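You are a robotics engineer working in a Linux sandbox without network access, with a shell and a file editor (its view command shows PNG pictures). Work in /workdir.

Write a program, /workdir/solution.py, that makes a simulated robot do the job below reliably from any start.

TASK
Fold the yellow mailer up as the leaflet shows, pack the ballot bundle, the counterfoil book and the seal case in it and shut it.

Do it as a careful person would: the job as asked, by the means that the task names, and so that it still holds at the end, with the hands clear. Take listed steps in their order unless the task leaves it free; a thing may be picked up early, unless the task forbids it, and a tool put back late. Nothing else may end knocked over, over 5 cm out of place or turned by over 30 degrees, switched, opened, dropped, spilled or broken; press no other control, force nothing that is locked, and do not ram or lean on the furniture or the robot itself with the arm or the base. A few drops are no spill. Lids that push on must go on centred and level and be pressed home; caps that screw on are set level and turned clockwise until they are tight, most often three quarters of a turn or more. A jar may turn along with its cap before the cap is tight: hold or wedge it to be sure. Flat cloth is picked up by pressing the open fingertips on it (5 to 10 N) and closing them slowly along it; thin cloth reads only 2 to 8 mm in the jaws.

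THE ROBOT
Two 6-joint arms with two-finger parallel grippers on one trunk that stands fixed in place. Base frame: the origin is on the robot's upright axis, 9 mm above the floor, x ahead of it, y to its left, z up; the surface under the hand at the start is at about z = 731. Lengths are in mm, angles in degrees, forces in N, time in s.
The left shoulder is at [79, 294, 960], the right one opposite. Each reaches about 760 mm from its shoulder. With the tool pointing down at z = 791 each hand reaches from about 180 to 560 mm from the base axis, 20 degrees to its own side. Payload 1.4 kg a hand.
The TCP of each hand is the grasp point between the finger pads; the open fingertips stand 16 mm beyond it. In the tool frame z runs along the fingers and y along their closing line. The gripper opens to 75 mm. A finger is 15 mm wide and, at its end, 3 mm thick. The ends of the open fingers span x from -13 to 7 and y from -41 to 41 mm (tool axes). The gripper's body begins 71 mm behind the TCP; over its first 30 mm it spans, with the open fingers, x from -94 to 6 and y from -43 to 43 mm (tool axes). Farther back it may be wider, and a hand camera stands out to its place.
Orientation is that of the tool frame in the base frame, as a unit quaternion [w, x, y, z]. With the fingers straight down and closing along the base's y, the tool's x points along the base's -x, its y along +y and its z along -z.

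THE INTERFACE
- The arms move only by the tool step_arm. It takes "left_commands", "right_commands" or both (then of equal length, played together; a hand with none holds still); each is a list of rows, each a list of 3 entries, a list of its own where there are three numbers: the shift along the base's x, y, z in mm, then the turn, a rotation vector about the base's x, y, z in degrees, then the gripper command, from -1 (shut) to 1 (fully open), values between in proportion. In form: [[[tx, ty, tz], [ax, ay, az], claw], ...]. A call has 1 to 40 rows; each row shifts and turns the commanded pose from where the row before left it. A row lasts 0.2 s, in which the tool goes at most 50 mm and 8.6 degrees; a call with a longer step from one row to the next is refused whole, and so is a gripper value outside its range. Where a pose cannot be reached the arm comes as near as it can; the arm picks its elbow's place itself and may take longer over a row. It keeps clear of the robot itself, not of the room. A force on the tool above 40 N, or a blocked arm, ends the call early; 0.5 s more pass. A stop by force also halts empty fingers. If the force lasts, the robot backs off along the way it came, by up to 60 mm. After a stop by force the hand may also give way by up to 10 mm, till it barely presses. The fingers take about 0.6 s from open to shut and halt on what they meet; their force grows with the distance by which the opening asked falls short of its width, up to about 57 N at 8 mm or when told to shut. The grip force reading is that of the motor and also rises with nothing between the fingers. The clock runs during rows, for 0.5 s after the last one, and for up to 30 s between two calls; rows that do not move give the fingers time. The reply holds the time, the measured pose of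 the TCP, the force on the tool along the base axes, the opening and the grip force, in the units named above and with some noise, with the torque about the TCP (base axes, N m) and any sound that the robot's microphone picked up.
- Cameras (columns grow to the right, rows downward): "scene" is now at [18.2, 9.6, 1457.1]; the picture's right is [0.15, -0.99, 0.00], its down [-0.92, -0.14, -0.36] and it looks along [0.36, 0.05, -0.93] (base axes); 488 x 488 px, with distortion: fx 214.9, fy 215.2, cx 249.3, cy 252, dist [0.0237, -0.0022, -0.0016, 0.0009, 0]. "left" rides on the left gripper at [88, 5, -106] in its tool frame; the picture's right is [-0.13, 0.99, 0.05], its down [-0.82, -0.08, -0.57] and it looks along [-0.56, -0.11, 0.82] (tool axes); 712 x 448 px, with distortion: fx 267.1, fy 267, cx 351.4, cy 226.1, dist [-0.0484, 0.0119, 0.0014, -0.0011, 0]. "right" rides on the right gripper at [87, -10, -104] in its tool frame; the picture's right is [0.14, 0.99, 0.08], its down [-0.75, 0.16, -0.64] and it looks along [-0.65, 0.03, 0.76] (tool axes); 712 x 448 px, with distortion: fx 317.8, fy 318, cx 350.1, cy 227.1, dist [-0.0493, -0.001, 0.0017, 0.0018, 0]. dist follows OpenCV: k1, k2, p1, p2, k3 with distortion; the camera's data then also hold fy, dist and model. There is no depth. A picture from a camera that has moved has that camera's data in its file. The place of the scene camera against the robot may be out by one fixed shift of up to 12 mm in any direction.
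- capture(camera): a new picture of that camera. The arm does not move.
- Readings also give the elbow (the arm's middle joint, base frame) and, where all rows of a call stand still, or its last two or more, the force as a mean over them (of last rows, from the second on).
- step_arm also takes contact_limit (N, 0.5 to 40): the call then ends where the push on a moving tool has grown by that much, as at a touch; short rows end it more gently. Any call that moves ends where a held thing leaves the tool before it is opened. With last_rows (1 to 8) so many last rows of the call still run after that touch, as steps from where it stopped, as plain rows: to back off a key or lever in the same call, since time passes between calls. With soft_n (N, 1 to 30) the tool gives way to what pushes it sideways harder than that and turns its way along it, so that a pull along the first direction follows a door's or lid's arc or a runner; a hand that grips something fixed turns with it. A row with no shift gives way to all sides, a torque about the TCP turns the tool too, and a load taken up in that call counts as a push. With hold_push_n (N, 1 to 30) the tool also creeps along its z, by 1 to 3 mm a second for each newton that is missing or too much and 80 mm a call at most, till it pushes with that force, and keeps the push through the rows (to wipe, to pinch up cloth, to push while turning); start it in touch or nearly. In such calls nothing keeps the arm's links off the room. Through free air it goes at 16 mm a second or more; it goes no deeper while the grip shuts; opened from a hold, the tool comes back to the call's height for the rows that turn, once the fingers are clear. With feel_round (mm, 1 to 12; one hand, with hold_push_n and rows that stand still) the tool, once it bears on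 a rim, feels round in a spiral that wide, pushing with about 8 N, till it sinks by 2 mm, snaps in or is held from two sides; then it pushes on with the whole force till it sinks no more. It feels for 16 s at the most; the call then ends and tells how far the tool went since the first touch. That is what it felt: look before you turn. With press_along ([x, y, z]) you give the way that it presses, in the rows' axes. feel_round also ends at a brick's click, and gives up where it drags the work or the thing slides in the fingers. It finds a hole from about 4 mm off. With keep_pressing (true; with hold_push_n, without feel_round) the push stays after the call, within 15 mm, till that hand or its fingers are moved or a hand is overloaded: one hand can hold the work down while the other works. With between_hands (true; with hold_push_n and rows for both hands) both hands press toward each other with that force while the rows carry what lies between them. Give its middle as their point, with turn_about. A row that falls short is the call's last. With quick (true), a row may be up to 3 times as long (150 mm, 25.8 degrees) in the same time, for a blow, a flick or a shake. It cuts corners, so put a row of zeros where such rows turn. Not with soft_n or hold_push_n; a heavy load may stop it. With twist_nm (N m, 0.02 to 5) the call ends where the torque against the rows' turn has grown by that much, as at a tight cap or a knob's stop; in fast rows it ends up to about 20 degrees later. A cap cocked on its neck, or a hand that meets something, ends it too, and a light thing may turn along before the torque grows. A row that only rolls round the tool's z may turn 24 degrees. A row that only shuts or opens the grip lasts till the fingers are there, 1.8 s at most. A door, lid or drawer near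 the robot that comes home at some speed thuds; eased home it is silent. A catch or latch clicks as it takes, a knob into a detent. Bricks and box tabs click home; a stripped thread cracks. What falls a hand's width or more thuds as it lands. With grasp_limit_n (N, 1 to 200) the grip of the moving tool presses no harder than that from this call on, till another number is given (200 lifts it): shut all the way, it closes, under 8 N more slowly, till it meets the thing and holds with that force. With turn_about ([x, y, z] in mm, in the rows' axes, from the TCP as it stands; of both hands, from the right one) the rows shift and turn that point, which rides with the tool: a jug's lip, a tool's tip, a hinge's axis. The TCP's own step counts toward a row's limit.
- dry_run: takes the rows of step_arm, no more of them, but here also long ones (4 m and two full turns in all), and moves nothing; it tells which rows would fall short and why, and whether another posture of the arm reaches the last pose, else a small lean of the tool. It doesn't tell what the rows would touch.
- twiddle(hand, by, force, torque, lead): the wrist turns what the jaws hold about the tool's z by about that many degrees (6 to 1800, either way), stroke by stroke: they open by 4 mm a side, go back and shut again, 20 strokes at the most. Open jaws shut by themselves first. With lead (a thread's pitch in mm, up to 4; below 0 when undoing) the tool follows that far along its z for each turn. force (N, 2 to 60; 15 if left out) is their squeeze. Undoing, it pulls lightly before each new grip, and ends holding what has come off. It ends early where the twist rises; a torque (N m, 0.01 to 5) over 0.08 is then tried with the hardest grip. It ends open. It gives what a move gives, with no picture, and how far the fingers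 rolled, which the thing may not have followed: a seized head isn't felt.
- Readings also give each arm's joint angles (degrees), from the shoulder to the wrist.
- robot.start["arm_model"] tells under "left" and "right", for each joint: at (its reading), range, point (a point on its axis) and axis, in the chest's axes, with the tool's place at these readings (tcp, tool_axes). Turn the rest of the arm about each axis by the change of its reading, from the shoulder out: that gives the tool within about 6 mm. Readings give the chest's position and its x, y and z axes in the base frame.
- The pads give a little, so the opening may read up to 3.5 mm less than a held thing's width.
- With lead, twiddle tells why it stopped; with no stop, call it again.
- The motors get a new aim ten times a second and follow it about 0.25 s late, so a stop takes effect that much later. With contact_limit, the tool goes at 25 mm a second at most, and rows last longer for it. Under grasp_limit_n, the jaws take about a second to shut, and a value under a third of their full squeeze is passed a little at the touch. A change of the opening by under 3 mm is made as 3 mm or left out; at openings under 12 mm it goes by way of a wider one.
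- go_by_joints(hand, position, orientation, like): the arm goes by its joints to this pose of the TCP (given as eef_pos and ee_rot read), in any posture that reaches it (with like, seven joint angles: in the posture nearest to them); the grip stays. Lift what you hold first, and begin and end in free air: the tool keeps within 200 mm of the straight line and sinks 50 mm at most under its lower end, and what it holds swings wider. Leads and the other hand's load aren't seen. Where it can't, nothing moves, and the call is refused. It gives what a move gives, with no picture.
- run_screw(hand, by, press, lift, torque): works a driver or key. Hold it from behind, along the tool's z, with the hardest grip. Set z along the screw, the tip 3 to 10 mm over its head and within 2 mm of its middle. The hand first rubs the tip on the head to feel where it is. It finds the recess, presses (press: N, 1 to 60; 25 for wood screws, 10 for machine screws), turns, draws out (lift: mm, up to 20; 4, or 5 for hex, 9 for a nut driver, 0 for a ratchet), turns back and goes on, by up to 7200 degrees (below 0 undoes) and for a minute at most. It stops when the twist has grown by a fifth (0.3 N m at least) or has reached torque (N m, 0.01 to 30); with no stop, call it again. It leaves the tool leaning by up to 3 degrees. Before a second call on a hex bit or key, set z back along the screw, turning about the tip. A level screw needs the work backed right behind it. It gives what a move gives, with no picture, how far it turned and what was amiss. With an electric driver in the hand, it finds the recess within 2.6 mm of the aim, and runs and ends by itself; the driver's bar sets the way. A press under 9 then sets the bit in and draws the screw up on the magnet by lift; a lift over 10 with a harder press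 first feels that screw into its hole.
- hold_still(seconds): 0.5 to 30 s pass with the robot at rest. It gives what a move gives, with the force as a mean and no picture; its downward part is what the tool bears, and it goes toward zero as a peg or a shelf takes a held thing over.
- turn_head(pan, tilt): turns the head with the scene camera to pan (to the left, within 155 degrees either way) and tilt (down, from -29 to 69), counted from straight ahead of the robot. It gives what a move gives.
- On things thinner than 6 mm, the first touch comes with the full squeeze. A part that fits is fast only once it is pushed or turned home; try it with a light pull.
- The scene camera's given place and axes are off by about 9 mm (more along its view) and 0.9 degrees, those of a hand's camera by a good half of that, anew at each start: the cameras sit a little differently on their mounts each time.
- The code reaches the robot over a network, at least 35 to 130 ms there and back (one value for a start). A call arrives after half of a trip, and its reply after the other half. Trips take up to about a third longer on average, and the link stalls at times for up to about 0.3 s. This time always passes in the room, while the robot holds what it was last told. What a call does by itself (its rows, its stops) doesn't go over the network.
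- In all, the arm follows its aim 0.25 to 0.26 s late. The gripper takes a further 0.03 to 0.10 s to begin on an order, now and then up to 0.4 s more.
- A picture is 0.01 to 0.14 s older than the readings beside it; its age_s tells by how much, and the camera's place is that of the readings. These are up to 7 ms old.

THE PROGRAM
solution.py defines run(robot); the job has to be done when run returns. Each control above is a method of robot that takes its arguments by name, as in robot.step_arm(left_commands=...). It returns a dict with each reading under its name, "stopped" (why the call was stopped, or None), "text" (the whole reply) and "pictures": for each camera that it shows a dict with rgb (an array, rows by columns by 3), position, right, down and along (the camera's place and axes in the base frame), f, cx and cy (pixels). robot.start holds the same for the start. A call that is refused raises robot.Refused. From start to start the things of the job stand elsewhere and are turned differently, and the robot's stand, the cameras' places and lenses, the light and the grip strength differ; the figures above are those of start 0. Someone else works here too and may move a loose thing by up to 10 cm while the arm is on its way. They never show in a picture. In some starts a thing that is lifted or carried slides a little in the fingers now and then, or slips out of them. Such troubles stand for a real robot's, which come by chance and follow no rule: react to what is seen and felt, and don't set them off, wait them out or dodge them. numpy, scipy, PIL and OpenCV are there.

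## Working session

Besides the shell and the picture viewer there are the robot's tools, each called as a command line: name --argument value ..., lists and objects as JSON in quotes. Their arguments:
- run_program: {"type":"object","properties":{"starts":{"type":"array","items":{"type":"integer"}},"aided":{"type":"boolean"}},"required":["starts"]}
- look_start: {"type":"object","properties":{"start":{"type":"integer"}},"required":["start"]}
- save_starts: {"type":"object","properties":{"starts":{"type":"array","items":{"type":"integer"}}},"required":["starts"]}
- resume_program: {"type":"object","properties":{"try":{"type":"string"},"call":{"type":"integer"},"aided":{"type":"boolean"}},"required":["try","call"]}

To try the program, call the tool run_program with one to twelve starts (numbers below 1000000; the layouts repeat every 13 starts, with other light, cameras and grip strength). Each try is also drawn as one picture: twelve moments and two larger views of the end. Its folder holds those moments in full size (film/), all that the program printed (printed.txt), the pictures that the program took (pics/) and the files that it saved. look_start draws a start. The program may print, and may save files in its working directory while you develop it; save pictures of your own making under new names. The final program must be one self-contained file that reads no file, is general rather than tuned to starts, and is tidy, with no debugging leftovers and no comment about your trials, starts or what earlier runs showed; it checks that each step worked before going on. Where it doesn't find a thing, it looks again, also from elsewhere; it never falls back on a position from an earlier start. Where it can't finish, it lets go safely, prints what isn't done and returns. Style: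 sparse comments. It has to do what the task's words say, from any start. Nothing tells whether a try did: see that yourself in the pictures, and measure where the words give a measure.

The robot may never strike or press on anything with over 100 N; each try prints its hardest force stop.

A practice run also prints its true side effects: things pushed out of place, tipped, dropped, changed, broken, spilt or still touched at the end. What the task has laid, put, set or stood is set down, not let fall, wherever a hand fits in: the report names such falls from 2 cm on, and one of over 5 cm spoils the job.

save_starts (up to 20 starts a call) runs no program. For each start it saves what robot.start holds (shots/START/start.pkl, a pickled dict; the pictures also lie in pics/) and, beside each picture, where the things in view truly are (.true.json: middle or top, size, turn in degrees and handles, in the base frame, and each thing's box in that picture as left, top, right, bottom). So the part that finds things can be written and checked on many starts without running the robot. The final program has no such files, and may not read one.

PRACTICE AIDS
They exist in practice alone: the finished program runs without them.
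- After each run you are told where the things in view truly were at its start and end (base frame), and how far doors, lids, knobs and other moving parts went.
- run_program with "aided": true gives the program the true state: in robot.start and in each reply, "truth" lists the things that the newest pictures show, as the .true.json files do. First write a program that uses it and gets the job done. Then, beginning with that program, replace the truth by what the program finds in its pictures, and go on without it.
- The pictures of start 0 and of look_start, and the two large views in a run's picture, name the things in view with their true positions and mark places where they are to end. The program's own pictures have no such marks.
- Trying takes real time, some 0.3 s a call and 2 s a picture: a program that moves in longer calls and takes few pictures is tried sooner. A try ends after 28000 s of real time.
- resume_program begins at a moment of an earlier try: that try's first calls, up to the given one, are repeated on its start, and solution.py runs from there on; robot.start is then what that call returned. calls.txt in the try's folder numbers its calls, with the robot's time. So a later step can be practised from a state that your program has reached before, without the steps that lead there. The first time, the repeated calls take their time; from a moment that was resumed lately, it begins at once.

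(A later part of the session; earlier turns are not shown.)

```bash
cd /workdir && cat src/job.py
```

```text
ERECT = {name: 90.0 * (name not in ("lid", "tuck") and "wing" not in name) for name in CREASES}
PIVOT = vec(60, 0, 0)


def under_lid(angle, v=106, r=150, push=(0, 0), hinge=66.5, behind=0):
    """The fingertip from the side behind the lid, which is turned like a page; push is across and along it."""
    out, normal = vec(cos(angle), 0, sin(angle)), vec(-sin(angle), 0, cos(angle))
    tip = vec(hinge, v, 0) + (r + 66.5 - hinge) * out - behind * normal
    dip, = lookup(tip[2], (5, 33), (55, 8)) if angle < 60 else lookup(angle, (60, 8), (90, 15), (165, 45))
    slant, = lookup(angle, (0, 20), (30, 15), (90, 12), (165, -10))
    way = vec(cos(dip) * sin(slant), -cos(dip) * cos(slant), -sin(dip))
    return pointing(tip, way, force=push[0] * normal - push[1] * out)


def behind_lid(angle, r, push=(0, 0)):
    return under_lid(angle, 65, r, push, behind=4)


def on_side_wall(u, z, lean=30, grip=0, push=0):
    return aim([u, 104.7, z], 0, lean, 0, grip, force=[0, 0, -push])


def rolling(angle):
    """One finger turns the inner wall down by this angle while the other backs the outer wall."""
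    v, z, tilt, lean, grip = lookup(angle, (20, 91, 124, 55, 27, 65), (50, 68, 112, 40, 27, 66), (75, 55, 93, 27, 27, 68),
                                    (90, 52, 79, 24, 27, 68), (110, 55, 60, 16, 28, 61), (135, 65, 41, 4, 30, 50),
                                    (160, 82, 28, -5, 33, 33), (180, 100, 24, -2, 33, 9))
    force = 3.5 * vec(0, -cos(angle), -sin(angle)) if angle < 100 else vec(0, 0, -1.5)
    return aim([8, v, z], tilt, lean, 0, grip, -1, force)


def side_creases(hand):
    return hand + " outer", hand + " top", hand + " inner"


def with_lid(step, angle):
    return step.within(about([66.5, 0, 72.8], [0, -angle, 0]))


def on_lid(angle, push=0, gap=2):
    return aim(with_lid(aim([66.5 + gap, 45, 158]), angle).tip, 43, 0, -70, force=[0, 0, -push])


class Job(Packer):
    """Folds the mailer, step by step."""

    def calibrate(self, frame, *aims):
        views = [self.scene]
        for step in aims:
            self.go(BOTH, step.but(grip=75), frame=frame, rest=1)
            views += self.capture(*SIDE)
        self.box.fit(views, (50, 40, 30, 20, 12, 8, 5, 3, 3), learn=True)
        return views

    def look_around(self):
        self.go(BOTH, ASIDE)
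        self.arms.reply = self.robot.turn_head(pan=0, tilt=62)
        self.box.search(*self.capture("scene"))
        self.box.fit([self.scene], (20, 12, 8))
        self.calibrate(pose([400, 0, self.table]), aim([-30, 230, 150], 30, 15), aim([-40, 150, 90], 30, 25, -90),
                       aim([-70, 130, 130], 10, 10, -30), aim([20, 190, 140], 55, -3, 88))
        self.top, self.leaflet = map_table(self.scene, self.box.frame, self.box.fold)
        for name in ITEMS:
            self.locate(name)

    def refine(self):
        views = self.calibrate(self.box.frame, aim([-25, 140, 40], 8, 8), aim([0, 150, 90], 30, 25, -90),
                               aim([110, 160, 70], 55, 5, -35), aim([-30, 170, 70], 40, 10, 80))
        for hand in SIDE:
            self.box.fit_fingertips([view for view in views if view.camera == hand])
        self.survey()

    def station(self, x):
        """The most central pose at this distance in which the mailer keeps clear of the leaflet."""
        clear = distance(self.leaflet)
        frames = [pose([x, y, self.box.frame[2, 3]], rz(y / 15)) for y in sorted(range(-100, 101, 10), key=abs)]
        return max(frames, key=lambda frame: min(clear[shadow(frame, self.box.fold)].min(), 12))

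    def route(self, goal):
        """Poses through which the blank can be slid and turned to a goal."""
        start, clear = self.box.frame, distance(self.leaflet)

        def strokes(*stops):
            frames = []
            for A, B in zip(stops, stops[1:]):
                count = int(max(abs(heading(inv(A) @ B)) / 42, norm(B[:3, 3] - A[:3, 3]) / 170)) + 1
                frames += [blend(A @ pose(PIVOT), B @ pose(PIVOT), (k + 1) / count) @ pose(-PIVOT) for k in range(count)]
            return frames

        def turned_at(x, y):
            return strokes(start, *[pose([x, y, T[2, 3]], T[:3, :3]) @ pose(-PIVOT) for T in (start, goal)], goal)

        if abs(heading(inv(start) @ goal)) < 42:
            return strokes(start, goal)
        centres = sorted(((x, y) for x in (450, 430, 410) for y in range(-60, 121, 20)),
                         key=lambda c: np.hypot(c[0] - 450, c[1]))
        return turned_at(*max(centres, key=lambda c: min(values_at(clear, c), 305)))

    def stroke(self, goal):
        """Slides the blank under two fingertips."""
        start = self.box.frame
        middle = heading(blend(start, goal, 0.5))
        grab, span = (pose([-5, 0, 0]), 195) if abs(middle) < 20 else (pose([5, 0, 0], rz(-middle)), 120)
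        frames = start @ grab, goal @ grab
        fingers = {hand: max((aim([0, span, 0], 14, lean).of(hand) for lean in (10, 20, 0, 30, -10)), key=lambda a: min(
            ease(hand, *[a.but([0, 0, z]).within(T) for T in frames for z in (0, 70)]), 20)) for hand in SIDE}
        begin, end = ({hand: a.within(frame) for hand, a in fingers.items()} for frame in frames)
        way = {hand: end[hand].tip - begin[hand].tip for hand in SIDE}
        self.arms.move({hand: [a.but([0, 0, 80]), a.but([0, 0, 40])] for hand, a in begin.items()}, rest=1)
        if self.box.agreement(self.capture("left")[0], 15) < 0.5:
            raise Trouble("the mailer has moved")
        self.arms.move({hand: [a.but([0, 0, 10]), a.but([0, 0, 1], force=[0, 0, -7])] for hand, a in begin.items()}, mm=10)
        due = {hand: self.arms.at(hand)[:3, 3] + way[hand] for hand in SIDE}
        self.arms.move({hand: [a.but([0, 0, 1], force=3 * unit(way[hand]) - [0, 0, 7])] for hand, a in end.items()},
                       mm=8, deg=3)
        self.arms.move({hand: [a.but(np.clip(due[hand] - self.arms.at(hand)[:3, 3], -25, 25) * [1, 1, 0], force=a.force)]
                        for hand, a in self.arms.aim.items()}, mm=8)
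        self.arms.move({hand: [a.but([0, 0, 2]), a.but([0, 0, 70])] for hand, a in end.items()}, mm=15)
        self.box.frame = goal

    def is_at(self, x, leeway=1.0):
        off = inv(self.station(x)) @ self.box.frame
        return (abs(vec(*off[:2, 3], heading(off))) < leeway * vec(10, 14, 4)).all()

    def slide(self, x):
        self.attempt("slide the mailer", lambda: self.stroke(self.next_stroke(self.station(x))), lambda: self.is_at(x),
                     tries=20)

    def next_stroke(self, goal):
        frames = self.route(goal)
        step = inv(self.box.frame) @ frames[0]
        return frames[1 if len(frames) > 1 and norm(apply(step, PIVOT) - PIVOT) < 40 and abs(heading(step)) < 5 else 0]

    def clear_space(self):
        stops = [self.box.frame, *self.route(self.station(360)), self.station(405)]
        self.swept = np.any([shadow(blend(A, B, s), self.box.fold) for A, B in zip(stops, stops[1:])
                             for s in np.linspace(0, 1, 7)], 0)
        zones = [(-60, 60, 250, 400), (170, 300, 100, 325), (-60, 60, -300, -250)]
        self.elbowroom = cover([apply(self.station(x), [[a, c, 0], [b, c, 0], [b, d, 0], [a, d, 0]])
                                for (a, b, c, d), x in zip(zones, (395, 360, 405))])
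        taken, obstacles = distance(self.swept | self.elbowroom) < 4, standing(pose([410, 0, self.table]), ERECT)
        for name in sorted(ITEMS, key=lambda item: -abs(self.items[item][1, 3])):
            first = self.items[name]
            if values_at(taken, footprint(name, first)).any() or not best_grasp(first, obstacles):
                parked = []
                self.attempt(f"put the {name} aside", lambda: parked.append(self.park(name, obstacles)), lambda: parked)

    def pin(self, hand, spot, push, *approach):
        """Holds the mailer down with a fingertip."""
        self.go(hand, *[spot.but(shift) for shift in approach or [(0, 0, 70)]], spot.but([0, 0, 9]))
        self.go(hand, spot.but(force=[0, 0, -push]), mm=5, rest=1)
        self.glance(OTHER[hand])

    def lift_wing(self):
        """Bends the left wing up by its edge, so that a finger can get under the lid."""
        def at_edge(angle, push=6.0, lift=0.0):
            return aim([210, 96.7 + 64 * cos(angle), level + 64 * sin(angle)], 12, 14, 0, 20, 1,
                       rx(angle) @ [0, -push, lift])

        self.slide(360)
        self.pin("right", aim([180, 45, 1], 25, 20, 20), 9)
        beside = aim([210, 171, -7], 12, 14, 0, 20, 1)
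        self.go("left", beside.but([0, 4, 47]), beside.but([0, 1, 15]))
        self.go("left", beside, mm=4)
        level = self.miss("left")[2] - 7
        self.go("left", at_edge(0).but([0, 10, 0], force=[0, 0, -1.5]), at_edge(0, 2.5, -1.5), at_edge(0, 6.7, -1.5), mm=4)
        self.go("left", at_edge(0), at_edge(14, 6, 1.4), at_edge(28, 6, 2.1), at_edge(41, 5.5, 3), at_edge(55, 5, 3),
                mm=6, rest=1)
        self.leave("left", [0, 8, 1], [0, 16, 3], [0, 30, 5])
        self.leave("right", [0, 0, 60])

    def reach_under_lid(self):
        self.go("left", under_lid(1, 190).but([0, 0, 50]), under_lid(1, 180).but([0, 0, 10]))
        self.go("left", under_lid(1, 175), under_lid(1), mm=8)

    def crease_front(self):
        """Turns the whole blank about the front crease, after which the front wall stays a little raised."""
        self.slide(360)
        self.pin("right", pointing([-85, 10, 1], [0.1, -0.4, -1], [-0.3, 1, 0]), 12)
        self.reach_under_lid()
        self.go("left", *[under_lid(a, push=(1, 0), hinge=-66.5) for a in (4, 10, 20, 30, 45, 60, 70)], mm=15)
        self.go("left", *[under_lid(a, hinge=-66.5) for a in (45, 30, 15, 8, 4)],
                *[under_lid(2, v) for v in (106, 130, 180)], under_lid(2, 190).but([0, 0, 50]), mm=20)
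        self.leave("right", [0, 0, 80])

    def raise_front(self):
        def outside(angle, push=0):
            out, normal = vec(-cos(angle), 0, sin(angle)), vec(sin(angle), 0, cos(angle))
            r, gap, tilt, lean, rise = lookup(angle, (20, 67, 13, 30, 29, 50), (50, 62, 9, 30, 33, 25),
                                              (80, 58, 2, 30, 35, 0), (120, 60, 2, 30, 35, -40), (150, 60, 2, 25, 35, -80))
            return aim(vec(-66.5, 28, 0) + r * out - gap * normal, tilt, lean, -90, 36 if angle < 135 else 24, -1,
                       push * vec(cos(rise), 0, sin(rise)))

        self.slide(410)
        self.pin("right", aim([75, 30, 1], 35, 0, 0), 15, [-30, 100, 115], [-20, 0, 105])
        start = self.box.fold["front"]
        before = aim([-81 - 73 * cos(start), 28, 65 * sin(start)], 30, 18, -90, 36, -1)
        self.go("left", before.but([0, 50, 60]), before)
        self.go("left", outside(start), mm=8)
        self.braced("left", *[outside(a, min(a / 12, 5)) for a in (35, 50, 70, 95, 115, 130) if a > start], share=0.8, mm=8)
        if self.miss("left")[2] < -18:
            raise Trouble("the finger has slid down the wall")
        self.braced("left", outside(140, 8), outside(150, 13), outside(158, 17), share=0.5, mm=8, rest=7)
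        self.braced("left", *[outside(a) for a in (135, 110, 85, 65)], mm=12)
        self.leave("left", [-10, 0, 60])
        self.leave("right", [-20, 0, 105], [-30, 100, 115])

    def crease_back(self):
        self.slide(360)
        self.pin("right", aim([15, 5, 1], 20, 8, -75), 12, [-30, 100, 115], [-20, 0, 105])
        self.reach_under_lid()
        self.braced("left", *[under_lid(a, push=(2, 0)) for a in (10, 20, 30, 45, 60, 75, 88)], mm=12)
        self.braced("left", *[under_lid(a) for a in (60, 45, 30, 20)], mm=20)
        self.leave("right", [0, 0, 50], [0, 170, 90])
        self.leave("left", [0, 90, 0])

    def raise_back(self):
        def on_wall(angle, r, push=0):
            tip = vec(66.5 + r * cos(angle) + 4 * sin(angle), 50, r * sin(angle) - 4 * cos(angle))
            return pointing(tip, [-0.05, -0.6, -1], [-1, 0.3, 0], [-0.3 * push, 0, -push])

        self.slide(360)
        self.pin("right", pointing([10, 190, 1], [0.2, -0.45, -1], [-1, 0.3, 0]), 14)
        start = self.box.fold["back"] - 9
        self.go("left", under_lid(start, 200, 200), under_lid(start, 106, 200), behind_lid(start + 2, 200))
        self.go("left", *[behind_lid(angle, r, (1.5, 1.5)) for angle, r in (
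            (45, 200), (60, 195), (75, 190), (90, 175), (105, 160), (120, 140), (128, 120)) if angle > start], mm=12)
        self.go("left", *[on_wall(a, 58, push) for a, push in ((132, 4), (142, 7), (152, 12), (158, 17))], mm=8, rest=5)
        self.go("left", on_wall(140, 58), on_wall(125, 65), behind_lid(110, 90), behind_lid(90, 100),
                behind_lid(70, 100), mm=12)
        self.leave("right", [-5, 20, 25], [-50, 60, 80])
        self.go("left", aim([120, 130, 100], 70, 20), aim([110, 200, 100], 60, 25))

    def fold_ears(self, hand):
        def behind(end, angle, push=0, r=45, up=0):
            out, normal = vec(-end * sin(angle), cos(angle), 0), vec(-end * cos(angle), -sin(angle), 0)
            z, *attitude = lookup(angle, (20, 13, 35, 25, 80), (100, 18, 43, -8, 75)) if end < 0 else lookup(
                angle, (0, 20, 50, 0, -45), (50, 22, 60, 5, -25), (90, 24, 62, 15, -5), (125, 28, 58, 30, 15),
                (160, 32, 53, 38, 35))
            return aim(vec(end * 69, 105, z + up) + r * out - 6 * normal, *attitude, force=push * normal)

        self.slide(408)
        self.pin(OTHER[hand], aim([0, 46, 1], 20, 8, -75), 15, [-35, 100, 115], [-25, 0, 105])
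        for end, name in ((1, hand + " back ear"), (-1, hand + " front ear")):
            start = min(self.box.fold[name], 0) - 20
            way = [(-20, 110, 60), (start + 4, 85, 12)] if end > 0 else [(start + 8, 48, 70), (start, 48, 45)]
            if self.box.fold[name] < 80:
                self.go(hand, *[behind(end, angle, 0, r, up) for angle, r, up in way], behind(end, start))
                self.braced(hand, *[behind(end, a, 1.5) for a in (-15, 0, 20, 40, 60, 90)],
                            *[behind(end, a, 2.5) for a in (110, 130, 150, 168)], mm=8, rest=5)
                self.braced(hand, *[behind(end, a) for a in (140, 110, 80)], mm=12)
                self.leave(hand, [0, 70, 40])
        self.leave(OTHER[hand], [-25, 0, 105], [-35, 100, 115])

    def clamp(self, hand, grasp, approach, squeeze, thickness):
        """Holds the mailer by a wall."""
        self.go(hand, grasp.but(approach, 40), grasp.but(grip=40))
        self.go(hand, grasp.but(), grasp_limit_n=squeeze, rest=3)
        if abs(self.arms.opening(hand) - thickness) > 0.55 * thickness:
            raise Trouble("the wall is not between the fingers")

    def press_lid_forward(self, hand, r):
        start = self.box.fold["back"] - 27
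        self.go(hand, aim([100, 220, r], 60, 25), under_lid(start, 190, r), behind_lid(start, r))
        self.go(hand, behind_lid(78, r, (1, 0)), behind_lid(92, r, (1.5, 0)), mm=10)

    def release_lid(self, hand, r):
        self.go(hand, behind_lid(75, r), behind_lid(58, r), mm=8)
        self.go(hand, under_lid(55, 180, r), aim([100, 210, r], 60, 25), HOME)

    def reach_under_side(self, hand, z):
        self.go(hand, aim([-25, 285, z + 35], 57, 10), aim([-25, 280, z], 57, 10))
        self.go(hand, aim([-25, 235, z], 57, 10), mm=8)

    def roll_over(self, hand):
        """Raises a side wall with one finger and bends its inner half over the other finger."""
        def outside(angle):
            tilt, lean, grip = lookup(angle, (0, 57, 10, 0), (25, 75, 15, 0), (50, 75, 22, 0), (70, 75, 28, 31),
                                      (90, 65, 28, 62), (100, 60, 28, 62))
            return aim([0, 108.3 + 124 * cos(angle) + 3 * sin(angle), 124 * sin(angle)], tilt, lean, 0, grip, -1,
                       1.5 * vec(0, -sin(angle), cos(angle)))

        if self.is_flat(hand):
            self.box.fold.update(zip(side_creases(hand), (8.0, 4.0, 3.0)))
            self.glance(*SIDE, creases=["back"])
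            self.braced(hand, *[outside(a) for a in (10, 25, 40, 55, 70, 85, 95)], mm=10)
            self.braced(hand, *[rolling(a) for a in (30, 50, 75, 90, 105)], mm=8)
        else:
            way = [rolling(75).but().within(about([0, 108.3, 0], [-a, 0, 0])) for a in (48, 32, 16, 0)]
            self.go(hand, way[0].but([-20, 70, 25]), way[0])
            self.braced(hand, *way, rolling(90), rolling(105), mm=8)
        self.box.fold.update(zip(side_creases(hand), (90.0, 48.0, 57.0)))

    def is_flat(self, hand):
        return sum(self.box.fold[crease] for crease in side_creases(hand)) < 80

    def roll_in(self, hand):
        """While the first wall goes down, the other hand keeps the back wall upright."""
        if not self.box.fast:
            self.press_lid_forward(OTHER[hand], 130)
        self.go(hand, *[rolling(a) for a in (105, 122, 135, 148, 160, 170, 180)], mm=4, rest=2, grasp_limit_n=200)
        if not self.box.fast:
            self.release_lid(OTHER[hand], 130)

    def seat(self, hand):
        """Leans on the rolled wall, squeezes its tabs over their slots and lets them sink in till they click."""
        def astride(grip, push=0, z=11):
            return on_side_wall(12, z, 33, grip).but(force=[0.13 * push, 0, -push])

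        self.go(hand, astride(0, z=24), rest=3, grasp_limit_n=35)
        self.go(hand, astride(15, z=24), rest=2)
        self.go(hand, astride(15), mm=3)
        for push, squeeze in ((14, 25), (17, 35), (20, 45)):
            self.go(hand, astride(15, 1), astride(0, 1), rest=4, grasp_limit_n=squeeze)
            self.go(hand, astride(0, push), rest=1, grasp_limit_n=5)
            if self.miss(hand)[2] < 4:
                self.go(hand, astride(15, push), rest=3)
            if self.arms.clicks > 1:
                return

    def latch(self, hand):
        for _ in range(2):
            with suppress(Trouble):
                self.roll_in(hand)
                self.seat(hand)
            if self.arms.clicks:
                break
            self.go(hand, self.here(hand).but(), *[rolling(a).but() for a in (170, 160, 135, 110, 90)], mm=8)
        else:
            self.go(hand, rolling(75).but(), rolling(75).but().within(about([0, 108.3, 0], [-45, 0, 0])), mm=8)
            raise Trouble("the tabs do not click")
        self.box.fast |= {"front", "back"} if self.box.fast else set()
        self.box.fast |= {name for name in CREASES if hand in name and "wing" not in name}
        self.box.fold.update(dict.fromkeys(self.box.fast, 90.0), front=89.0, back=90.5)
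        self.go(hand, on_side_wall(12, 19, 33, 15), on_side_wall(12, 19, 33, 30), on_side_wall(4, 45, 33, 30), mm=8)
        self.go(hand, on_side_wall(-32, 110, 33, 30), HOME)

    def first_side(self):
        def on_front_wall(angle, push=0, tipped=0):
            step = aim([-66.5, 65, 45], 30, 0, -90, force=[0, 0, -push])
            return step.within(about([66.5, 0, 0], [0, tipped, 0]) @ about([-66.5, 0, 0], [0, angle - 90, 0]))

        if self.is_flat("left"):
            self.slide(408)
        self.arms.clicks = 0
        self.clamp("right", on_front_wall(self.box.fold["front"]), [-5, 0, 60], 20, 3)
        self.go("right", on_front_wall(80, 6), on_front_wall(96, 8), on_front_wall(88, 8), mm=6)
        self.box.fold["front"] = 88.0
        self.press_lid_forward("left", 100)
        self.release_lid("left", 100)
        if self.is_flat("left"):
            self.go("right", on_front_wall(88), on_front_wall(88, -1, 6), on_front_wall(88, -1, 13), mm=6)
            self.reach_under_side("left", 4)
            self.go("right", on_front_wall(88), on_front_wall(88, 8), mm=6)
        self.roll_over("left")
        self.leave("right", [0, 0, 70], grip=40)
        self.latch("left")

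    def tow(self, hand, grasp, approach, thickness):
        """Holds the mailer by a wall and draws it to its station."""
        self.clamp(hand, grasp, approach, 30, thickness)
        self.box.frame = self.station(410)
        self.go(hand, grasp, grasp.but(force=[0, 0, -4.5]), mm=8, deg=3, rest=1)
        self.glance(OTHER[hand], "scene")

    def hold_front_wall(self, hand):
        self.tow(hand, aim([-66.5, 55, 42], 35, 0, -90), [-10, 20, 63], 3)

    def hold_side_wall(self, hand, lean=31):
        self.centre()
        self.tow(hand, on_side_wall(-14, 44 + (lean - 31) / 2, lean), [10 - lean, 0, 65], 9)

    def centre(self, leeway=2.2):
        if not self.is_at(410, leeway):
            hand = "left" if self.box.frame[1, 3] > 0 else "right"
            self.hold_front_wall(hand)
            self.leave(hand, [-15, 40, 50], [-30, 120, 70], grip=30)
            self.survey()

    def second_side(self):
        def holding(push, tipped=0):
            return hold.but(force=[0, 0, -push]).within(about([0, 110, 0], [-tipped, 0, 0]))

        self.hold_side_wall("left")
        self.arms.clicks, hold = 0, self.here("left")
        if self.is_flat("right"):
            self.go("left", holding(2, 4), holding(2, 8), mm=6, deg=3)
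            self.reach_under_side("right", 20)
            self.go("left", holding(2), holding(5), mm=6, deg=3)
        self.roll_over("right")
        self.latch("right")
        self.leave("left", [-15, 0, 50], [-35, 0, 70], grip=30)

    def load(self, name):
        self.centre()
        self.pack(name)

    def fold_wing(self, hand):
        def around(angle, push=0, ahead=0):
            grip, = lookup(angle, (95, 70), (120, 54), (150, 32), (175, 11))
            return aim([66.5 - ahead - 47 * sin(angle) + 3 * cos(angle), 96.7 + 47 * cos(angle) + 2 * sin(angle), 138],
                       55, -3, 88, grip, 1, [-0.7 * push * max(cos(angle), 0), -push * sin(angle), 0])

        if hand == "left":
            self.hold_side_wall("right")
        else:
            self.hold_front_wall("left")
        self.go(hand, around(-25).but([-50, 90, 0]), around(-25).but([0, 50, 0]), around(-25), grasp_limit_n=200)
        self.braced(hand, around(0), around(25, 1.2, 7), around(50, 2.4, 4),
                    *[around(a, 2.8) for a in (75, 95, 120, 150, 175)], mm=6, rest=8)
        self.go(hand, around(175).but(grip=60), rest=2)
        self.leave(hand, [-10, 80, 10], [-60, 170, 0])
        self.leave(OTHER[hand], [-15, 20, 50], [-35, 60, 75], grip=30)

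    def crease_tuck(self):
        def pinching(lid, angle, grip=0, push=0):
            step = aim([66.5, 40, 236], 45, 0, -90, grip).within(about([66.5, 0, 202.2], [0, -angle, 0]))
            return with_lid(step, lid).but(force=[push, 0, 0])

        self.hold_front_wall("left")
        start = pinching(self.box.fold["lid"], self.box.fold["tuck"], 50)
        self.go("right", start.but([-60, 190, -20]), start.but([0, 110, 0]), start)
        self.go("right", start.but(grip=0), grasp_limit_n=200, rest=3)
        self.braced("right", pinching(-3, 50, 0, 2), pinching(-12, 85, 0, 2.5), pinching(-24, 108, 0, 3), mm=8, rest=1)
        self.braced("right", pinching(-8, 70), pinching(0, 42), mm=8)
        self.go("right", pinching(0, 42, 30), rest=2)
        self.leave("right", [0, 85, 10], [-40, 190, 0])
        self.leave("left", [-15, 40, 50], [-30, 120, 70], grip=30)

    def span_tuck(self):
        """Bends the tuck far under and holds it so, with one finger on it and the other behind the lid."""
        def on_tuck(angle, lid=0):
            r, grip, push, *attitude = lookup(angle, (20, 54, 70, 0, 53, 9), (48, 55, 70, 0, 48, 5), (70, 54, 70, 2.2, 43, 0),
                                              (95, 51, 70, 3.6, 39, 0), (120, 49, 52, 3.5, 35, 0), (135, 48, 41, 3, 35, 0))
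            tip = aim([66.5 - r * sin(angle) + 3 * cos(angle), 40, 202.2 + r * cos(angle) + 2 * sin(angle)])
            return aim(with_lid(tip, lid).tip, *attitude, -90, grip, -1, [0.25 * push * (angle > 90), 0, -push])

        self.centre(1.3)
        self.pin("left", aim([-52, 86, 73], 60, 0, -90), 6, [-10, 70, 50], [0, 0, 25])
        # On a steep tuck the fingertip slides, and the lid leans forward until it takes hold.
        start = min(self.box.fold["tuck"], 80)
        leans = np.clip((68 - start) / 3, 0, 8) * vec(0, 0.8, 1, 0.6, 0.2) + self.box.fold["lid"] * vec(1, 1, 1, 0.7, 0.4)
        above = on_tuck(start - 20, leans[0]).but()
        self.go("right", above.but([-30, 170, -40]), above.but([0, 85, 0]), above, grasp_limit_n=200)
        self.braced("right", *map(on_tuck, np.linspace(start + 5, 95, 5), leans), on_tuck(120), on_tuck(135), mm=6, rest=1)
        self.leave("left", [0, 5, 18], [-10, 70, 40])
        self.box.fold["tuck"] = 135.0
        self.glance("left", "right", creases=["lid", "tuck"])
        if self.box.fold["tuck"] < 115 or self.miss("right")[2] > 14:
            raise Trouble("the tuck has slipped from the fingers")

    def lower_lid(self):
        """The right hand steers the tuck in behind the front wall, and the left takes the lid over."""
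        def lowered(angle):
            step = with_lid(aim([47, 40, 169], 35, -10 * min(angle / 45, 1), -90, 41), angle)
            return step.but(force=[-0.6 * sin(2 * angle), 0, -3])

        self.box.fold.update(tuck=90.0, lid=90.0)
        self.go("right", *[lowered(angle) for angle in (15, 30, 45, 58, 70)], mm=6)
        self.go("left", on_lid(70, gap=50).but([0, 100, 0]), on_lid(70, gap=30))
        self.go("left", on_lid(70, 3), mm=6)
        last = self.here("right")
        self.go("right", last.but(grip=last.grip + 4), last.but(-60 * last.T[:3, 2], last.grip + 10), mm=8)
        self.go("right", HOME)

    def shut(self):
        if self.box.fold["lid"] > 30:
            raise Trouble("the lid has sprung half open")
        self.box.fast |= {"left wing", "right wing"}
        self.span_tuck()
        self.lower_lid()
        self.go("left", on_lid(80, 4), on_lid(90, 4), on_lid(90, 10), mm=5, rest=2)
        self.go("left", on_lid(90), on_lid(90, gap=70), mm=8)

    def bend(self, act, least, *creases, also=(), tries=4):
        self.attempt("fold the " + " and the ".join(creases), act,
                     lambda: all(self.box.fold[crease] > least for crease in creases), *creases, *also, tries=tries)

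    def steps(self):
        yield "find the things", self.look_around
        yield "clear a space", self.clear_space
        yield "lay the mailer straight", lambda: self.slide(360)
        yield "check the hands against the cameras", self.refine
        yield "lift a wing", lambda: self.bend(self.lift_wing, 8, "left wing", tries=10)
        yield "crease the front wall", lambda: self.bend(self.crease_front, 13, "front")
        yield "raise the front wall", lambda: self.bend(self.raise_front, 70, "front", also=("left front ear", "right front ear"))
        yield "crease the back wall", lambda: self.bend(self.crease_back, 18, "back")
        yield "raise the back wall", lambda: self.bend(self.raise_back, 70, "back")
        for hand in ("right", "left"):
            yield f"fold the {hand} ears in", lambda h=hand: self.bend(
                lambda: self.fold_ears(h), 77, h + " back ear", h + " front ear", also=("front", "back"))
        for hand, act in (("left", self.first_side), ("right", self.second_side)):
            yield f"roll the {hand} wall in", lambda h=hand, a=act: self.attempt(
                f"latch the {h} wall", a, lambda: h + " inner" in self.box.fast, "front", "back", *side_creases(h))
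        for name in ITEMS:
            yield f"pack the {name}", lambda n=name: self.attempt(
                f"pack the {n}", lambda: self.load(n), lambda: self.is_packed(n), tries=6)
        for hand in SIDE:
            yield f"fold the {hand} wing", lambda h=hand: self.bend(lambda: self.fold_wing(h), 87, h + " wing")
        yield "fold the tuck", lambda: self.bend(self.crease_tuck, 28, "tuck")
        yield "shut the lid", lambda: self.attempt(
            "shut the lid", self.shut, lambda: self.box.fold["lid"] > 84 and self.quality > 0.88, "lid", "tuck")


def run(robot):
    job = Job(robot)
    steps = list(job.steps())
    for number, (_, step) in enumerate(steps):
        try:
            step()
        except (Trouble, robot.Refused) as trouble:
            job.let_go()
            print(f"Stopped: {trouble}. Not done:", ", ".join(what for what, _ in steps[number:]))
            return
```

```bash
cd /workdir && cat src/arms.py src/base.py src/dev.py
```

```text
OTHER = {"left": "right", "right": "left"}
TIP = vec(-1, 0, 15.5)
JOINT_LAG = vec(0.25, 0.9, 0.55, 0.3, 0.37, 0.35)
JOINT_STIFFNESS = vec(80, 80, 80, 10, 10, 10)


class Trouble(Exception):
    """A step cannot go on as planned."""


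class Aim:
    """Pose of the point between the fingertips, the opening, and the force to put on what they touch."""

    def __init__(self, T, grip=0.0, force=(0, 0, 0)):
        self.T, self.tip, self.grip, self.force = T, T[:3, 3], grip, np.asarray(force, float)

    def within(self, frame):
        return Aim(frame @ self.T, self.grip, frame[:3, :3] @ self.force)

    def of(self, hand):
        return Aim(mirrored(self.T, SIDE[hand]), self.grip, self.force * [1, SIDE[hand], 1])

    def but(self, shift=(0, 0, 0), grip=None, force=(0, 0, 0)):
        return Aim(pose(shift) @ self.T, self.grip if grip is None else grip, force)

    def toward(self, goal, s):
        return Aim(blend(self.T, goal.T, s), self.grip + s * (goal.grip - self.grip),
                   self.force + s * (goal.force - self.force))

    def joints(self, hand):
        return inverse(self.T @ pose(-TIP), SIDE[hand])

    def nearest_joints(self, hand):
        """Near the joints' ends the fingertips keep their place and the hand gives up some of its attitude."""
        low, high = (LIMITS + [2, -2]).T + [[0, 0, 22, 0, 0, 0], [0] * 6]
        q = np.clip(self.joints(hand)[0], low, high)
        for _ in range(6):
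            tip = apply(forward(q, SIDE[hand]), TIP)
            if norm(self.tip - tip) < 0.2:
                break
            J = jacobian(q, SIDE[hand], tip) * ((low < q) & (q < high))
            q = np.clip(q + np.degrees(J.T @ np.linalg.solve(J @ J.T + 400 * np.eye(3), self.tip - tip)), low, high)
        return q


def aim(tip, tilt=0, lean=0, spin=0, grip=0.0, finger=0, force=(0, 0, 0)):
    """An aim for the left hand, tilted outward and leant toward the robot; finger puts one fingertip at tip."""
    R = rx(-tilt) @ ry(-lean) @ rz(spin) @ DOWN
    return Aim(pose(tip - R[:, 1] * finger * grip / 2, R), grip, force)


def pointing(tip, way, camera=(-1, 0, 0), force=(0, 0, 0)):
    z = unit(way)
    x = unit(camera - np.dot(camera, z) * z)
    return Aim(pose(tip, np.array([x, np.cross(z, x), z]).T), 0.0, force)


class Arms:
    """Leads the fingertips through aims, making up for the joints' offsets, lag and softness."""

    def __init__(self, robot, tracker):
        self.robot, self.tracker, self.reply, self.clicks = robot, tracker, robot.start, 0
        self.trend, self.sag = ({hand: np.zeros(6) for hand in SIDE} for _ in range(2))
        self.command, self.aim = {}, {}
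        self.take_stock(*SIDE)

    def take_stock(self, *hands):
        for hand in hands:
            self.command[hand] = reading(self.reply, hand)
            self.aim[hand] = Aim(self.at(hand), np.clip(self.opening(hand), 0, 75))

    def opening(self, hand):
        return self.reply[hand + "_opening"]

    def at(self, hand):
        errors, q = self.tracker.errors[hand], inverse(reading(self.reply, hand), SIDE[hand])[0]
        return pose(errors[12:]) @ forward(q + errors[:6], SIDE[hand]) @ pose(TIP)

    def rows(self, paths, mm, deg, rest):
        steps = {hand: [self.aim[hand]] for hand in paths}
        for goals in zip(*paths.values()):
            legs = [(steps[hand], steps[hand][-1], goal) for hand, goal in zip(paths, goals)]
            count = max(max(norm(b.tip - a.tip) / mm, norm(rotvec(b.T[:3, :3] @ a.T[:3, :3].T)) / deg,
                            norm(b.force - a.force) / 2, abs(b.grip - a.grip) / 25, 1) for _, a, b in legs)
            for path, a, b in legs:
                path += [a.toward(b, s) for s in np.linspace(0, 1, int(np.ceil(count)) + 1)[1:]]
        return {hand: path + path[-1:] * rest for hand, path in steps.items()}

    def commands(self, hand, path):
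        """The pose to command for each aim, and how far beyond the aim it lies."""
        poses = [self.command[hand]]
        strain = [norm(poses[0][:3, 3] - self.reply[hand + "_eef_pos"])]
        joints = [step.but(-self.tracker.errors[hand][12:]).nearest_joints(hand) for step in path]
        for before, q, step in zip(joints, joints[1:], path[1:]):
            J = jacobian(q, SIDE[hand], step.tip)
            give = J.T @ step.force / 1000 / JOINT_STIFFNESS
            give /= max(1, norm(J @ give) / 80)
            self.trend[hand] = np.clip(self.trend[hand] + (q - before) / 0.25, -1, 1)
            lead = JOINT_LAG * self.trend[hand] - self.sag[hand] + np.degrees(give)
            q = np.clip(q - self.tracker.errors[hand][:6] + lead, *(LIMITS + [1, -1]).T)
            poses.append(forward(q, SIDE[hand]))
            strain.append(norm(J @ give))
        return poses, strain

    def move(self, paths, mm=30, deg=6, rest=0, **options):
        steps = self.rows(paths, mm, deg, rest)
        total = max(map(len, steps.values())) - 1
        poses, strain = {hand: [self.command[hand]] * (total + 1) for hand in SIDE}, {}
        for hand in SIDE:
            if hand in paths:
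                poses[hand], strain[hand] = self.commands(hand, steps[hand])
            else:
                steps[hand] = [self.aim[hand]] * (total + 1)
        moving, end = list(paths), 0
        for _ in range(total + 5):
            # The robot takes a quickly growing strain for a blocked arm, so it is built up over several calls.
            begin, end = end, end + 1
            while end < min(begin + 40, total) and all(s[end + 1] < max(42, s[begin] + 20) for s in strain.values()):
                end += 1
            rows = {}
            for hand in moving:
                way = [self.command[hand]] + poses[hand][begin + 1:end + 1]
                rows[hand + "_commands"] = [
                    [(B[:3, 3] - A[:3, 3]).tolist(), rotvec(B[:3, :3] @ A[:3, :3].T).tolist(), step.grip / 37.5 - 1]
                    for A, B, step in zip(way, way[1:], steps[hand][begin + 1:])]
            self.reply = self.robot.step_arm(quick=True, **rows, **options)
            text, moving, options = self.reply["text"], list(paths), {}
            self.clicks += sum(line.count("click") for line in text.splitlines() if line.startswith("heard"))
            if self.reply["stopped"]:
                self.take_stock(*SIDE)
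                row = re.search(r"stopped in row (\d+).*left the tool", text)
                if not row:
                    raise Trouble(self.reply["stopped"])
                moving, end = list(SIDE), begin + int(row[1]) - 1
                continue
            short = dict(re.findall(r"(left|right) hand out of reach.*?row (\d+)", text))
            end = min([end] + [begin + int(row) for row in short.values()])
            self.command = {hand: poses[hand][end] for hand in SIDE}
            self.aim = {hand: steps[hand][end] for hand in SIDE}
            if short:
                self.take_stock(*short)
                raise Trouble("a pose is out of reach")
            if end == total:
                return self.learn_sag(paths)
        raise Trouble("the move keeps being stopped")

    def learn_sag(self, paths):
        for hand, path in paths.items():
            miss = Aim(self.at(hand)).joints(hand)[0] - path[-1].joints(hand)[0]
            if not any(step.force.any() for step in path) and abs(miss).max() < 2:
                self.sag[hand] += 0.1 * miss


BOTH = "both"
HOME = aim([375, 250, 875], 30, 15)
ASIDE = aim([300, 480, 980], grip=75)
ROOM = np.eye(4)


class Worker:
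    """Moves and looks in the mailer's frame. Aims are given for the left hand and mirrored for the right."""

    def __init__(self, robot):
        self.robot, self.box, self.scene, self.quality = robot, Tracker(table=740), None, 0
        self.arms = Arms(robot, self.box)

    def go(self, hand, *aims, frame=None, **options):
        abreast = pose([np.clip(self.box.frame[0, 3] - 440, -65, 0), 0, 0])
        frames = [abreast if a in (HOME, ASIDE) else self.box.frame if frame is None else frame for a in aims]
        self.arms.move({h: [a.of(h).within(T) for a, T in zip(aims, frames)] for h in SIDE if hand in (h, BOTH)},
                       **options)

    def braced(self, hand, *aims, share=1.0, **options):
        """Moves one hand while the other, which holds the mailer, pushes against it."""
        path, hold = [a.of(hand).within(self.box.frame) for a in aims], self.arms.aim[OTHER[hand]]
        against = [hold.but(force=[*-share * a.force[:2], hold.force[2]]) for a in path]
        self.arms.move({hand: path, OTHER[hand]: against}, **options)

    def here(self, hand):
        return self.arms.aim[hand].within(inv(self.box.frame)).of(hand)

    def miss(self, hand):
        """How far the fingertips are from their aim."""
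        return (self.arms.at(hand)[:3, 3] - self.arms.aim[hand].tip) @ self.box.frame[:3, :3] * [1, SIDE[hand], 1]

    def leave(self, hand, *shifts, grip=None):
        start = self.here(hand)
        self.go(hand, start.but(), start.but(grip=grip), *[start.but(shift, grip) for shift in shifts], HOME, mm=25)

    def capture(self, *cameras):
        views = [View(c, self.robot.capture(camera=c)["pictures"][c], self.arms.reply) for c in cameras]
        for view in views:
            view.settle(self.box.errors)
            if view.camera == "scene":
                self.scene = view
        return views

    def glance(self, *cameras, creases=()):
        if self.box.follow(self.capture(*cameras), creases) < 0.6:
            raise Trouble("the mailer has moved")

    def find(self, views, creases=()):
        """Finds the mailer near where it was or anywhere else, and tells whether it is there."""
        before = self.box.frame, dict(self.box.fold)
        self.quality = self.box.follow(views, creases)
        if self.quality < 0.8:
            nearby = self.quality, self.box.frame, self.box.fold
            self.box.frame, self.box.fold = before
            self.box.search(self.scene)
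            afar = self.box.follow(views, creases), self.box.frame, self.box.fold
            self.quality, self.box.frame, self.box.fold = max(nearby, afar, key=lambda fit: fit[0])
        return self.quality > 0.6

    def survey(self, *creases):
        """Finds the mailer's pose and the angles of these creases, from farther off if need be."""
        for outlook in (HOME, ASIDE, HOME):
            self.go(BOTH, outlook, rest=1)
            self.arms.take_stock(*[hand for hand in SIDE if norm(self.miss(hand)) > 15])
            if self.find(self.capture(*CAMERAS), creases) and outlook is HOME:
                return
        raise Trouble("the mailer is not to be seen")

    def let_go(self):
        """Takes the push off, opens the fingers and draws both hands back and up."""
        for shift in (0, 50, None):
            for hand in SIDE:
                now = Aim(self.arms.at(hand), np.clip(self.arms.opening(hand) + 15 * (shift == 0), 0, 75))
                rise = max(self.box.frame[2, 3] + 130 - now.tip[2], 0)
                way = vec(0, 30 * SIDE[hand], rise) if shift is None else -shift * now.T[:3, 2]
                with suppress(Trouble, self.robot.Refused):
                    self.arms.move({hand: [now.but(way)]}, mm=15, rest=1)

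    def attempt(self, what, act, done, *creases, tries=4):
        """Repeats an action until its result is seen."""
        for _ in range(tries):
            if done():
                return
            try:
                act()
            except (Trouble, self.robot.Refused) as trouble:
                print(f"{what}: {trouble}")
                self.let_go()
            self.survey(*creases)
        if not done():
            raise Trouble(f"could not {what}")


# ---- development only ----
import pickle, time, sys, glob, copy, traceback, inspect, hashlib
np.set_printoptions(precision=1, suppress=True, linewidth=200)
_out = []
def say(*a): _out.append(" ".join(f'{x:.1f}' if isinstance(x, float) else str(x) for x in a))
def print(*a): say('!!', *a)
def I(v): return '[' + ' '.join(str(int(round(x))) for x in v) + ']'
TN={'front':'front wall','back':'back wall','lid':'lid','tuck':'tuck flap'}
for _h in SIDE: TN.update({f'{_h} {a}':f'{_h} {b}' for a,b in(('front ear','front ear'),('back ear','back ear'),('outer','outer wall'),('top','wall top'),('inner','inner wall'),('wing','lid wing'))})
def short(n): return n if n in('lid','tuck') else ''.join(w[0] for w in n.split())
class Spy:
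    def __init__(s, robot):
        s.robot, s.start, s.Refused = robot, robot.start, robot.Refused
        s.log = []; s.last = robot.start; s.truth = {}; s.base = 0; s.note('start', {}, robot.start); s.told = {}
    def note(s, name, kw, r):
        if 'left_eef_pos' in r: s.last = {k: v for k, v in r.items() if k not in ('pictures', 'truth')}
        s.now = {t['name'].replace('yellow mailer ', ''): t for t in r.get('truth', [])}; s.truth.update(s.now)
        s.log.append(dict(call=name, kw=kw, reply=r, last=s.last, n=s.base + len(s.log)))
        extra = [l for l in r['text'].split('\n') if l and not l.startswith(('t:', 'left_', 'right_', 'chest', 'head pan', 'left joints allow', 'right joints allow', 'stops so', 'taken'))]
        if extra and name != 'start': say('  >>', s.n, extra)
    @property
    def n(s): return s.base + len(s.log) - 1
    def __getattr__(s, name):
        def f(**kw):
            r = getattr(s.robot, name)(**kw); s.note(name, kw, r); return r
        return f
    def save(s):
        pickle.dump(s.log, open('log.pkl', 'wb')); open('out.txt', 'w').write('\n'.join(_out) + '\n')
STOP = 99; ONCE = False; SPLIT = 0; PICS = ()
class Quit(Exception): pass
def state(job):
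    d = {k: v for k, v in vars(job).items() if k not in ('robot', 'box', 'arms', 'scene') and not callable(v)}
    a = job.arms
    return copy.deepcopy(dict(job=d, box={k: v for k, v in vars(job.box).items() if not callable(v)}, scene=job.scene and vars(job.scene), trend=a.trend, sag=a.sag, command=a.command, aim={h: (x.T, x.grip, x.force) for h, x in a.aim.items()}))
def restore(job, m):
    vars(job).update({k: v for k, v in m['job'].items() if k != 'packed' or v}); vars(job.box).update(m['box']); job.scene = View.__new__(View); vars(job.scene).update(m['scene'])
    a = job.arms; a.sag = m['sag']; a.trend, a.command, a.aim = m['trend'], m['command'], {h: Aim(*x) for h, x in m['aim'].items()}
def run(robot):
    spy = Spy(robot); job = Job(spy); job.gauge = np.eye(4); first = 0; marks = []; t0 = time.time()
    def true_frame():
        m = spy.truth.get('yellow mailer')
        return m and pose(m['centre'], rz(m['yaw'] + 90))
    def box():
        if 'yellow mailer' not in spy.now: return ''
        D = inv(job.box.frame) @ job.gauge @ true_frame(); t = spy.now['yellow mailer']['tilt']
        return f"box{I([*D[:2, 3], heading(D)])}" + (f't{t}' if t > 1 else '')
    def angles():
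        o = []
        for k, n in TN.items():
            if n in spy.now and abs(spy.now[n]['now'] - spy.told.get(k, 0)) > 2.5: spy.told[k] = spy.now[n]['now']; o.append(f'{short(k)}={spy.told[k]:.0f}')
        return ' '.join(o)
    move0 = job.arms.move
    def move(paths, **kw):
        f = next(f for f in inspect.stack(0)[1:] if f.function not in ('go', 'braced', 'travel', 'step', 'move'))
        n = len(next(iter(paths.values())))
        if f.function in (SPLIT or ()) and n > 1:
            for i in range(n):
                move({h: p[i:i + 1] for h, p in paths.items()}, **dict(kw, rest=kw.get('rest', 0) * (i == n - 1)))
                for c in PICS: spy.capture(camera=c)
            return
        try: move0(paths, **kw)
        finally:
            R = job.box.frame[:3, :3]
            spy.log[-1].update(aim={h: (a.T, a.grip, a.force) for h, a in job.arms.aim.items()}, at={h: job.arms.at(h) for h in SIDE}, B=job.box.frame, fn=f.function, hands=list(paths))
            say(' ', spy.n, f.function, *[f"{h[0]}{I(job.here(h).tip)}e{I(job.miss(h))}F{I(spy.last[h + '_ft_force'] @ R * [1, SIDE[h], 1])}g{job.arms.opening(h):.0f}" for h in paths], box(), angles())
    job.arms.move = move
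    follow0 = job.box.follow
    def follow(views, creases=(), *a, **k):
        before = copy.deepcopy(dict(frame=job.box.frame, fold=job.box.fold, errors=job.box.errors, creases=creases, nv=len(views), fast=job.box.fast))
        q = follow0(views, creases, *a, **k); spy.log[-1].setdefault('follow', []).append(dict(before, truth=dict(spy.truth), gauge=job.gauge))
        now = {}
        for e in spy.log[-len(views):]: now.update({t['name'].replace('yellow mailer ', ''): t for t in e['reply'].get('truth', [])})
        spy.now = now; F = job.box.frame
        say(' *', spy.n, f'see {q:.2f}', I([*F[:2, 3], heading(F)]), box(), *[f"{short(k)}={job.box.fold[k]:.0f}/{now.get(n, {}).get('now', np.nan):.0f}" for k, n in TN.items() if k in creases or n in now and abs(now[n]['now'] - job.box.fold[k]) > 4])
        return q
    job.box.follow = follow
    spot0 = job.spot
    def spot(view, name, *a, **k):
        r = spot0(view, name, *a, **k); t = spy.truth.get(name); P = job.items.get(name)
        D = inv(job.gauge @ pose(t['centre'], rz(t['yaw']))) @ P if t and P is not None else np.eye(4)
        say(' *', spy.n, 'spot', view.camera, name, r, P is not None and I([*P[:2, 3], heading(P)]), 'err', I([*D[:2, 3], wrap(2 * heading(D)) / 2]))
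        return r
    job.spot = spot
    if robot.start['t'] > 0:
        for f in sorted(glob.glob('/workdir/runs/*/marks.pkl'))[::-1]:
            hit = [m for m in pickle.load(open(f, 'rb')) if abs(m['t'] - robot.start['t']) < 1.5 and 'pos' in m and norm(vec(*m['pos']) - [*robot.start['left_eef_pos'], *robot.start['right_eef_pos']]) < 1.5]
            if hit: break
        m = hit[0]; restore(job, m); first = m['next']; spy.base = m['call']; spy.truth = dict(m['truth'], **spy.truth)
    if ONCE:
        attempt0 = job.attempt
        def attempt(what, *a, **k):
            if what.startswith(('fold', 'latch', 'pack', 'shut')): k['tries'] = ONCE
            return attempt0(what, *a, **k)
        job.attempt = attempt
    try:
        for i, (what, step) in list(enumerate(job.steps()))[first:STOP]:
            say('--', i, what); step()
            if i in (0, 3) and true_frame() is not None: job.gauge = job.box.frame @ inv(true_frame()); say('gauge', I(job.box.frame[:3, 3] - true_frame()[:3, 3]), job.box.errors['left'], job.box.errors['right'])
            job.arms.reply = spy.hold_still(seconds=0.5)
            marks.append(dict(state(job), t=spy.last['t'], pos=[*spy.last['left_eef_pos'], *spy.last['right_eef_pos']], next=i + 1, call=spy.n, truth=dict(spy.truth)))
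            say('==', i, 'call', spy.n, f"t={spy.last['t']:.0f}")
        say('DONE')
    except Trouble as e:
        say('FAILED', i, what, e)
    except Exception:
        say('FAILED', traceback.format_exc())
    finally:
        spy.told = {}; spy.now = spy.truth; say('END', angles(), 'wall', round(time.time() - t0))
        if 'FAKE' not in globals(): spy.save(); pickle.dump(marks, open('marks.pkl', 'wb'))
```

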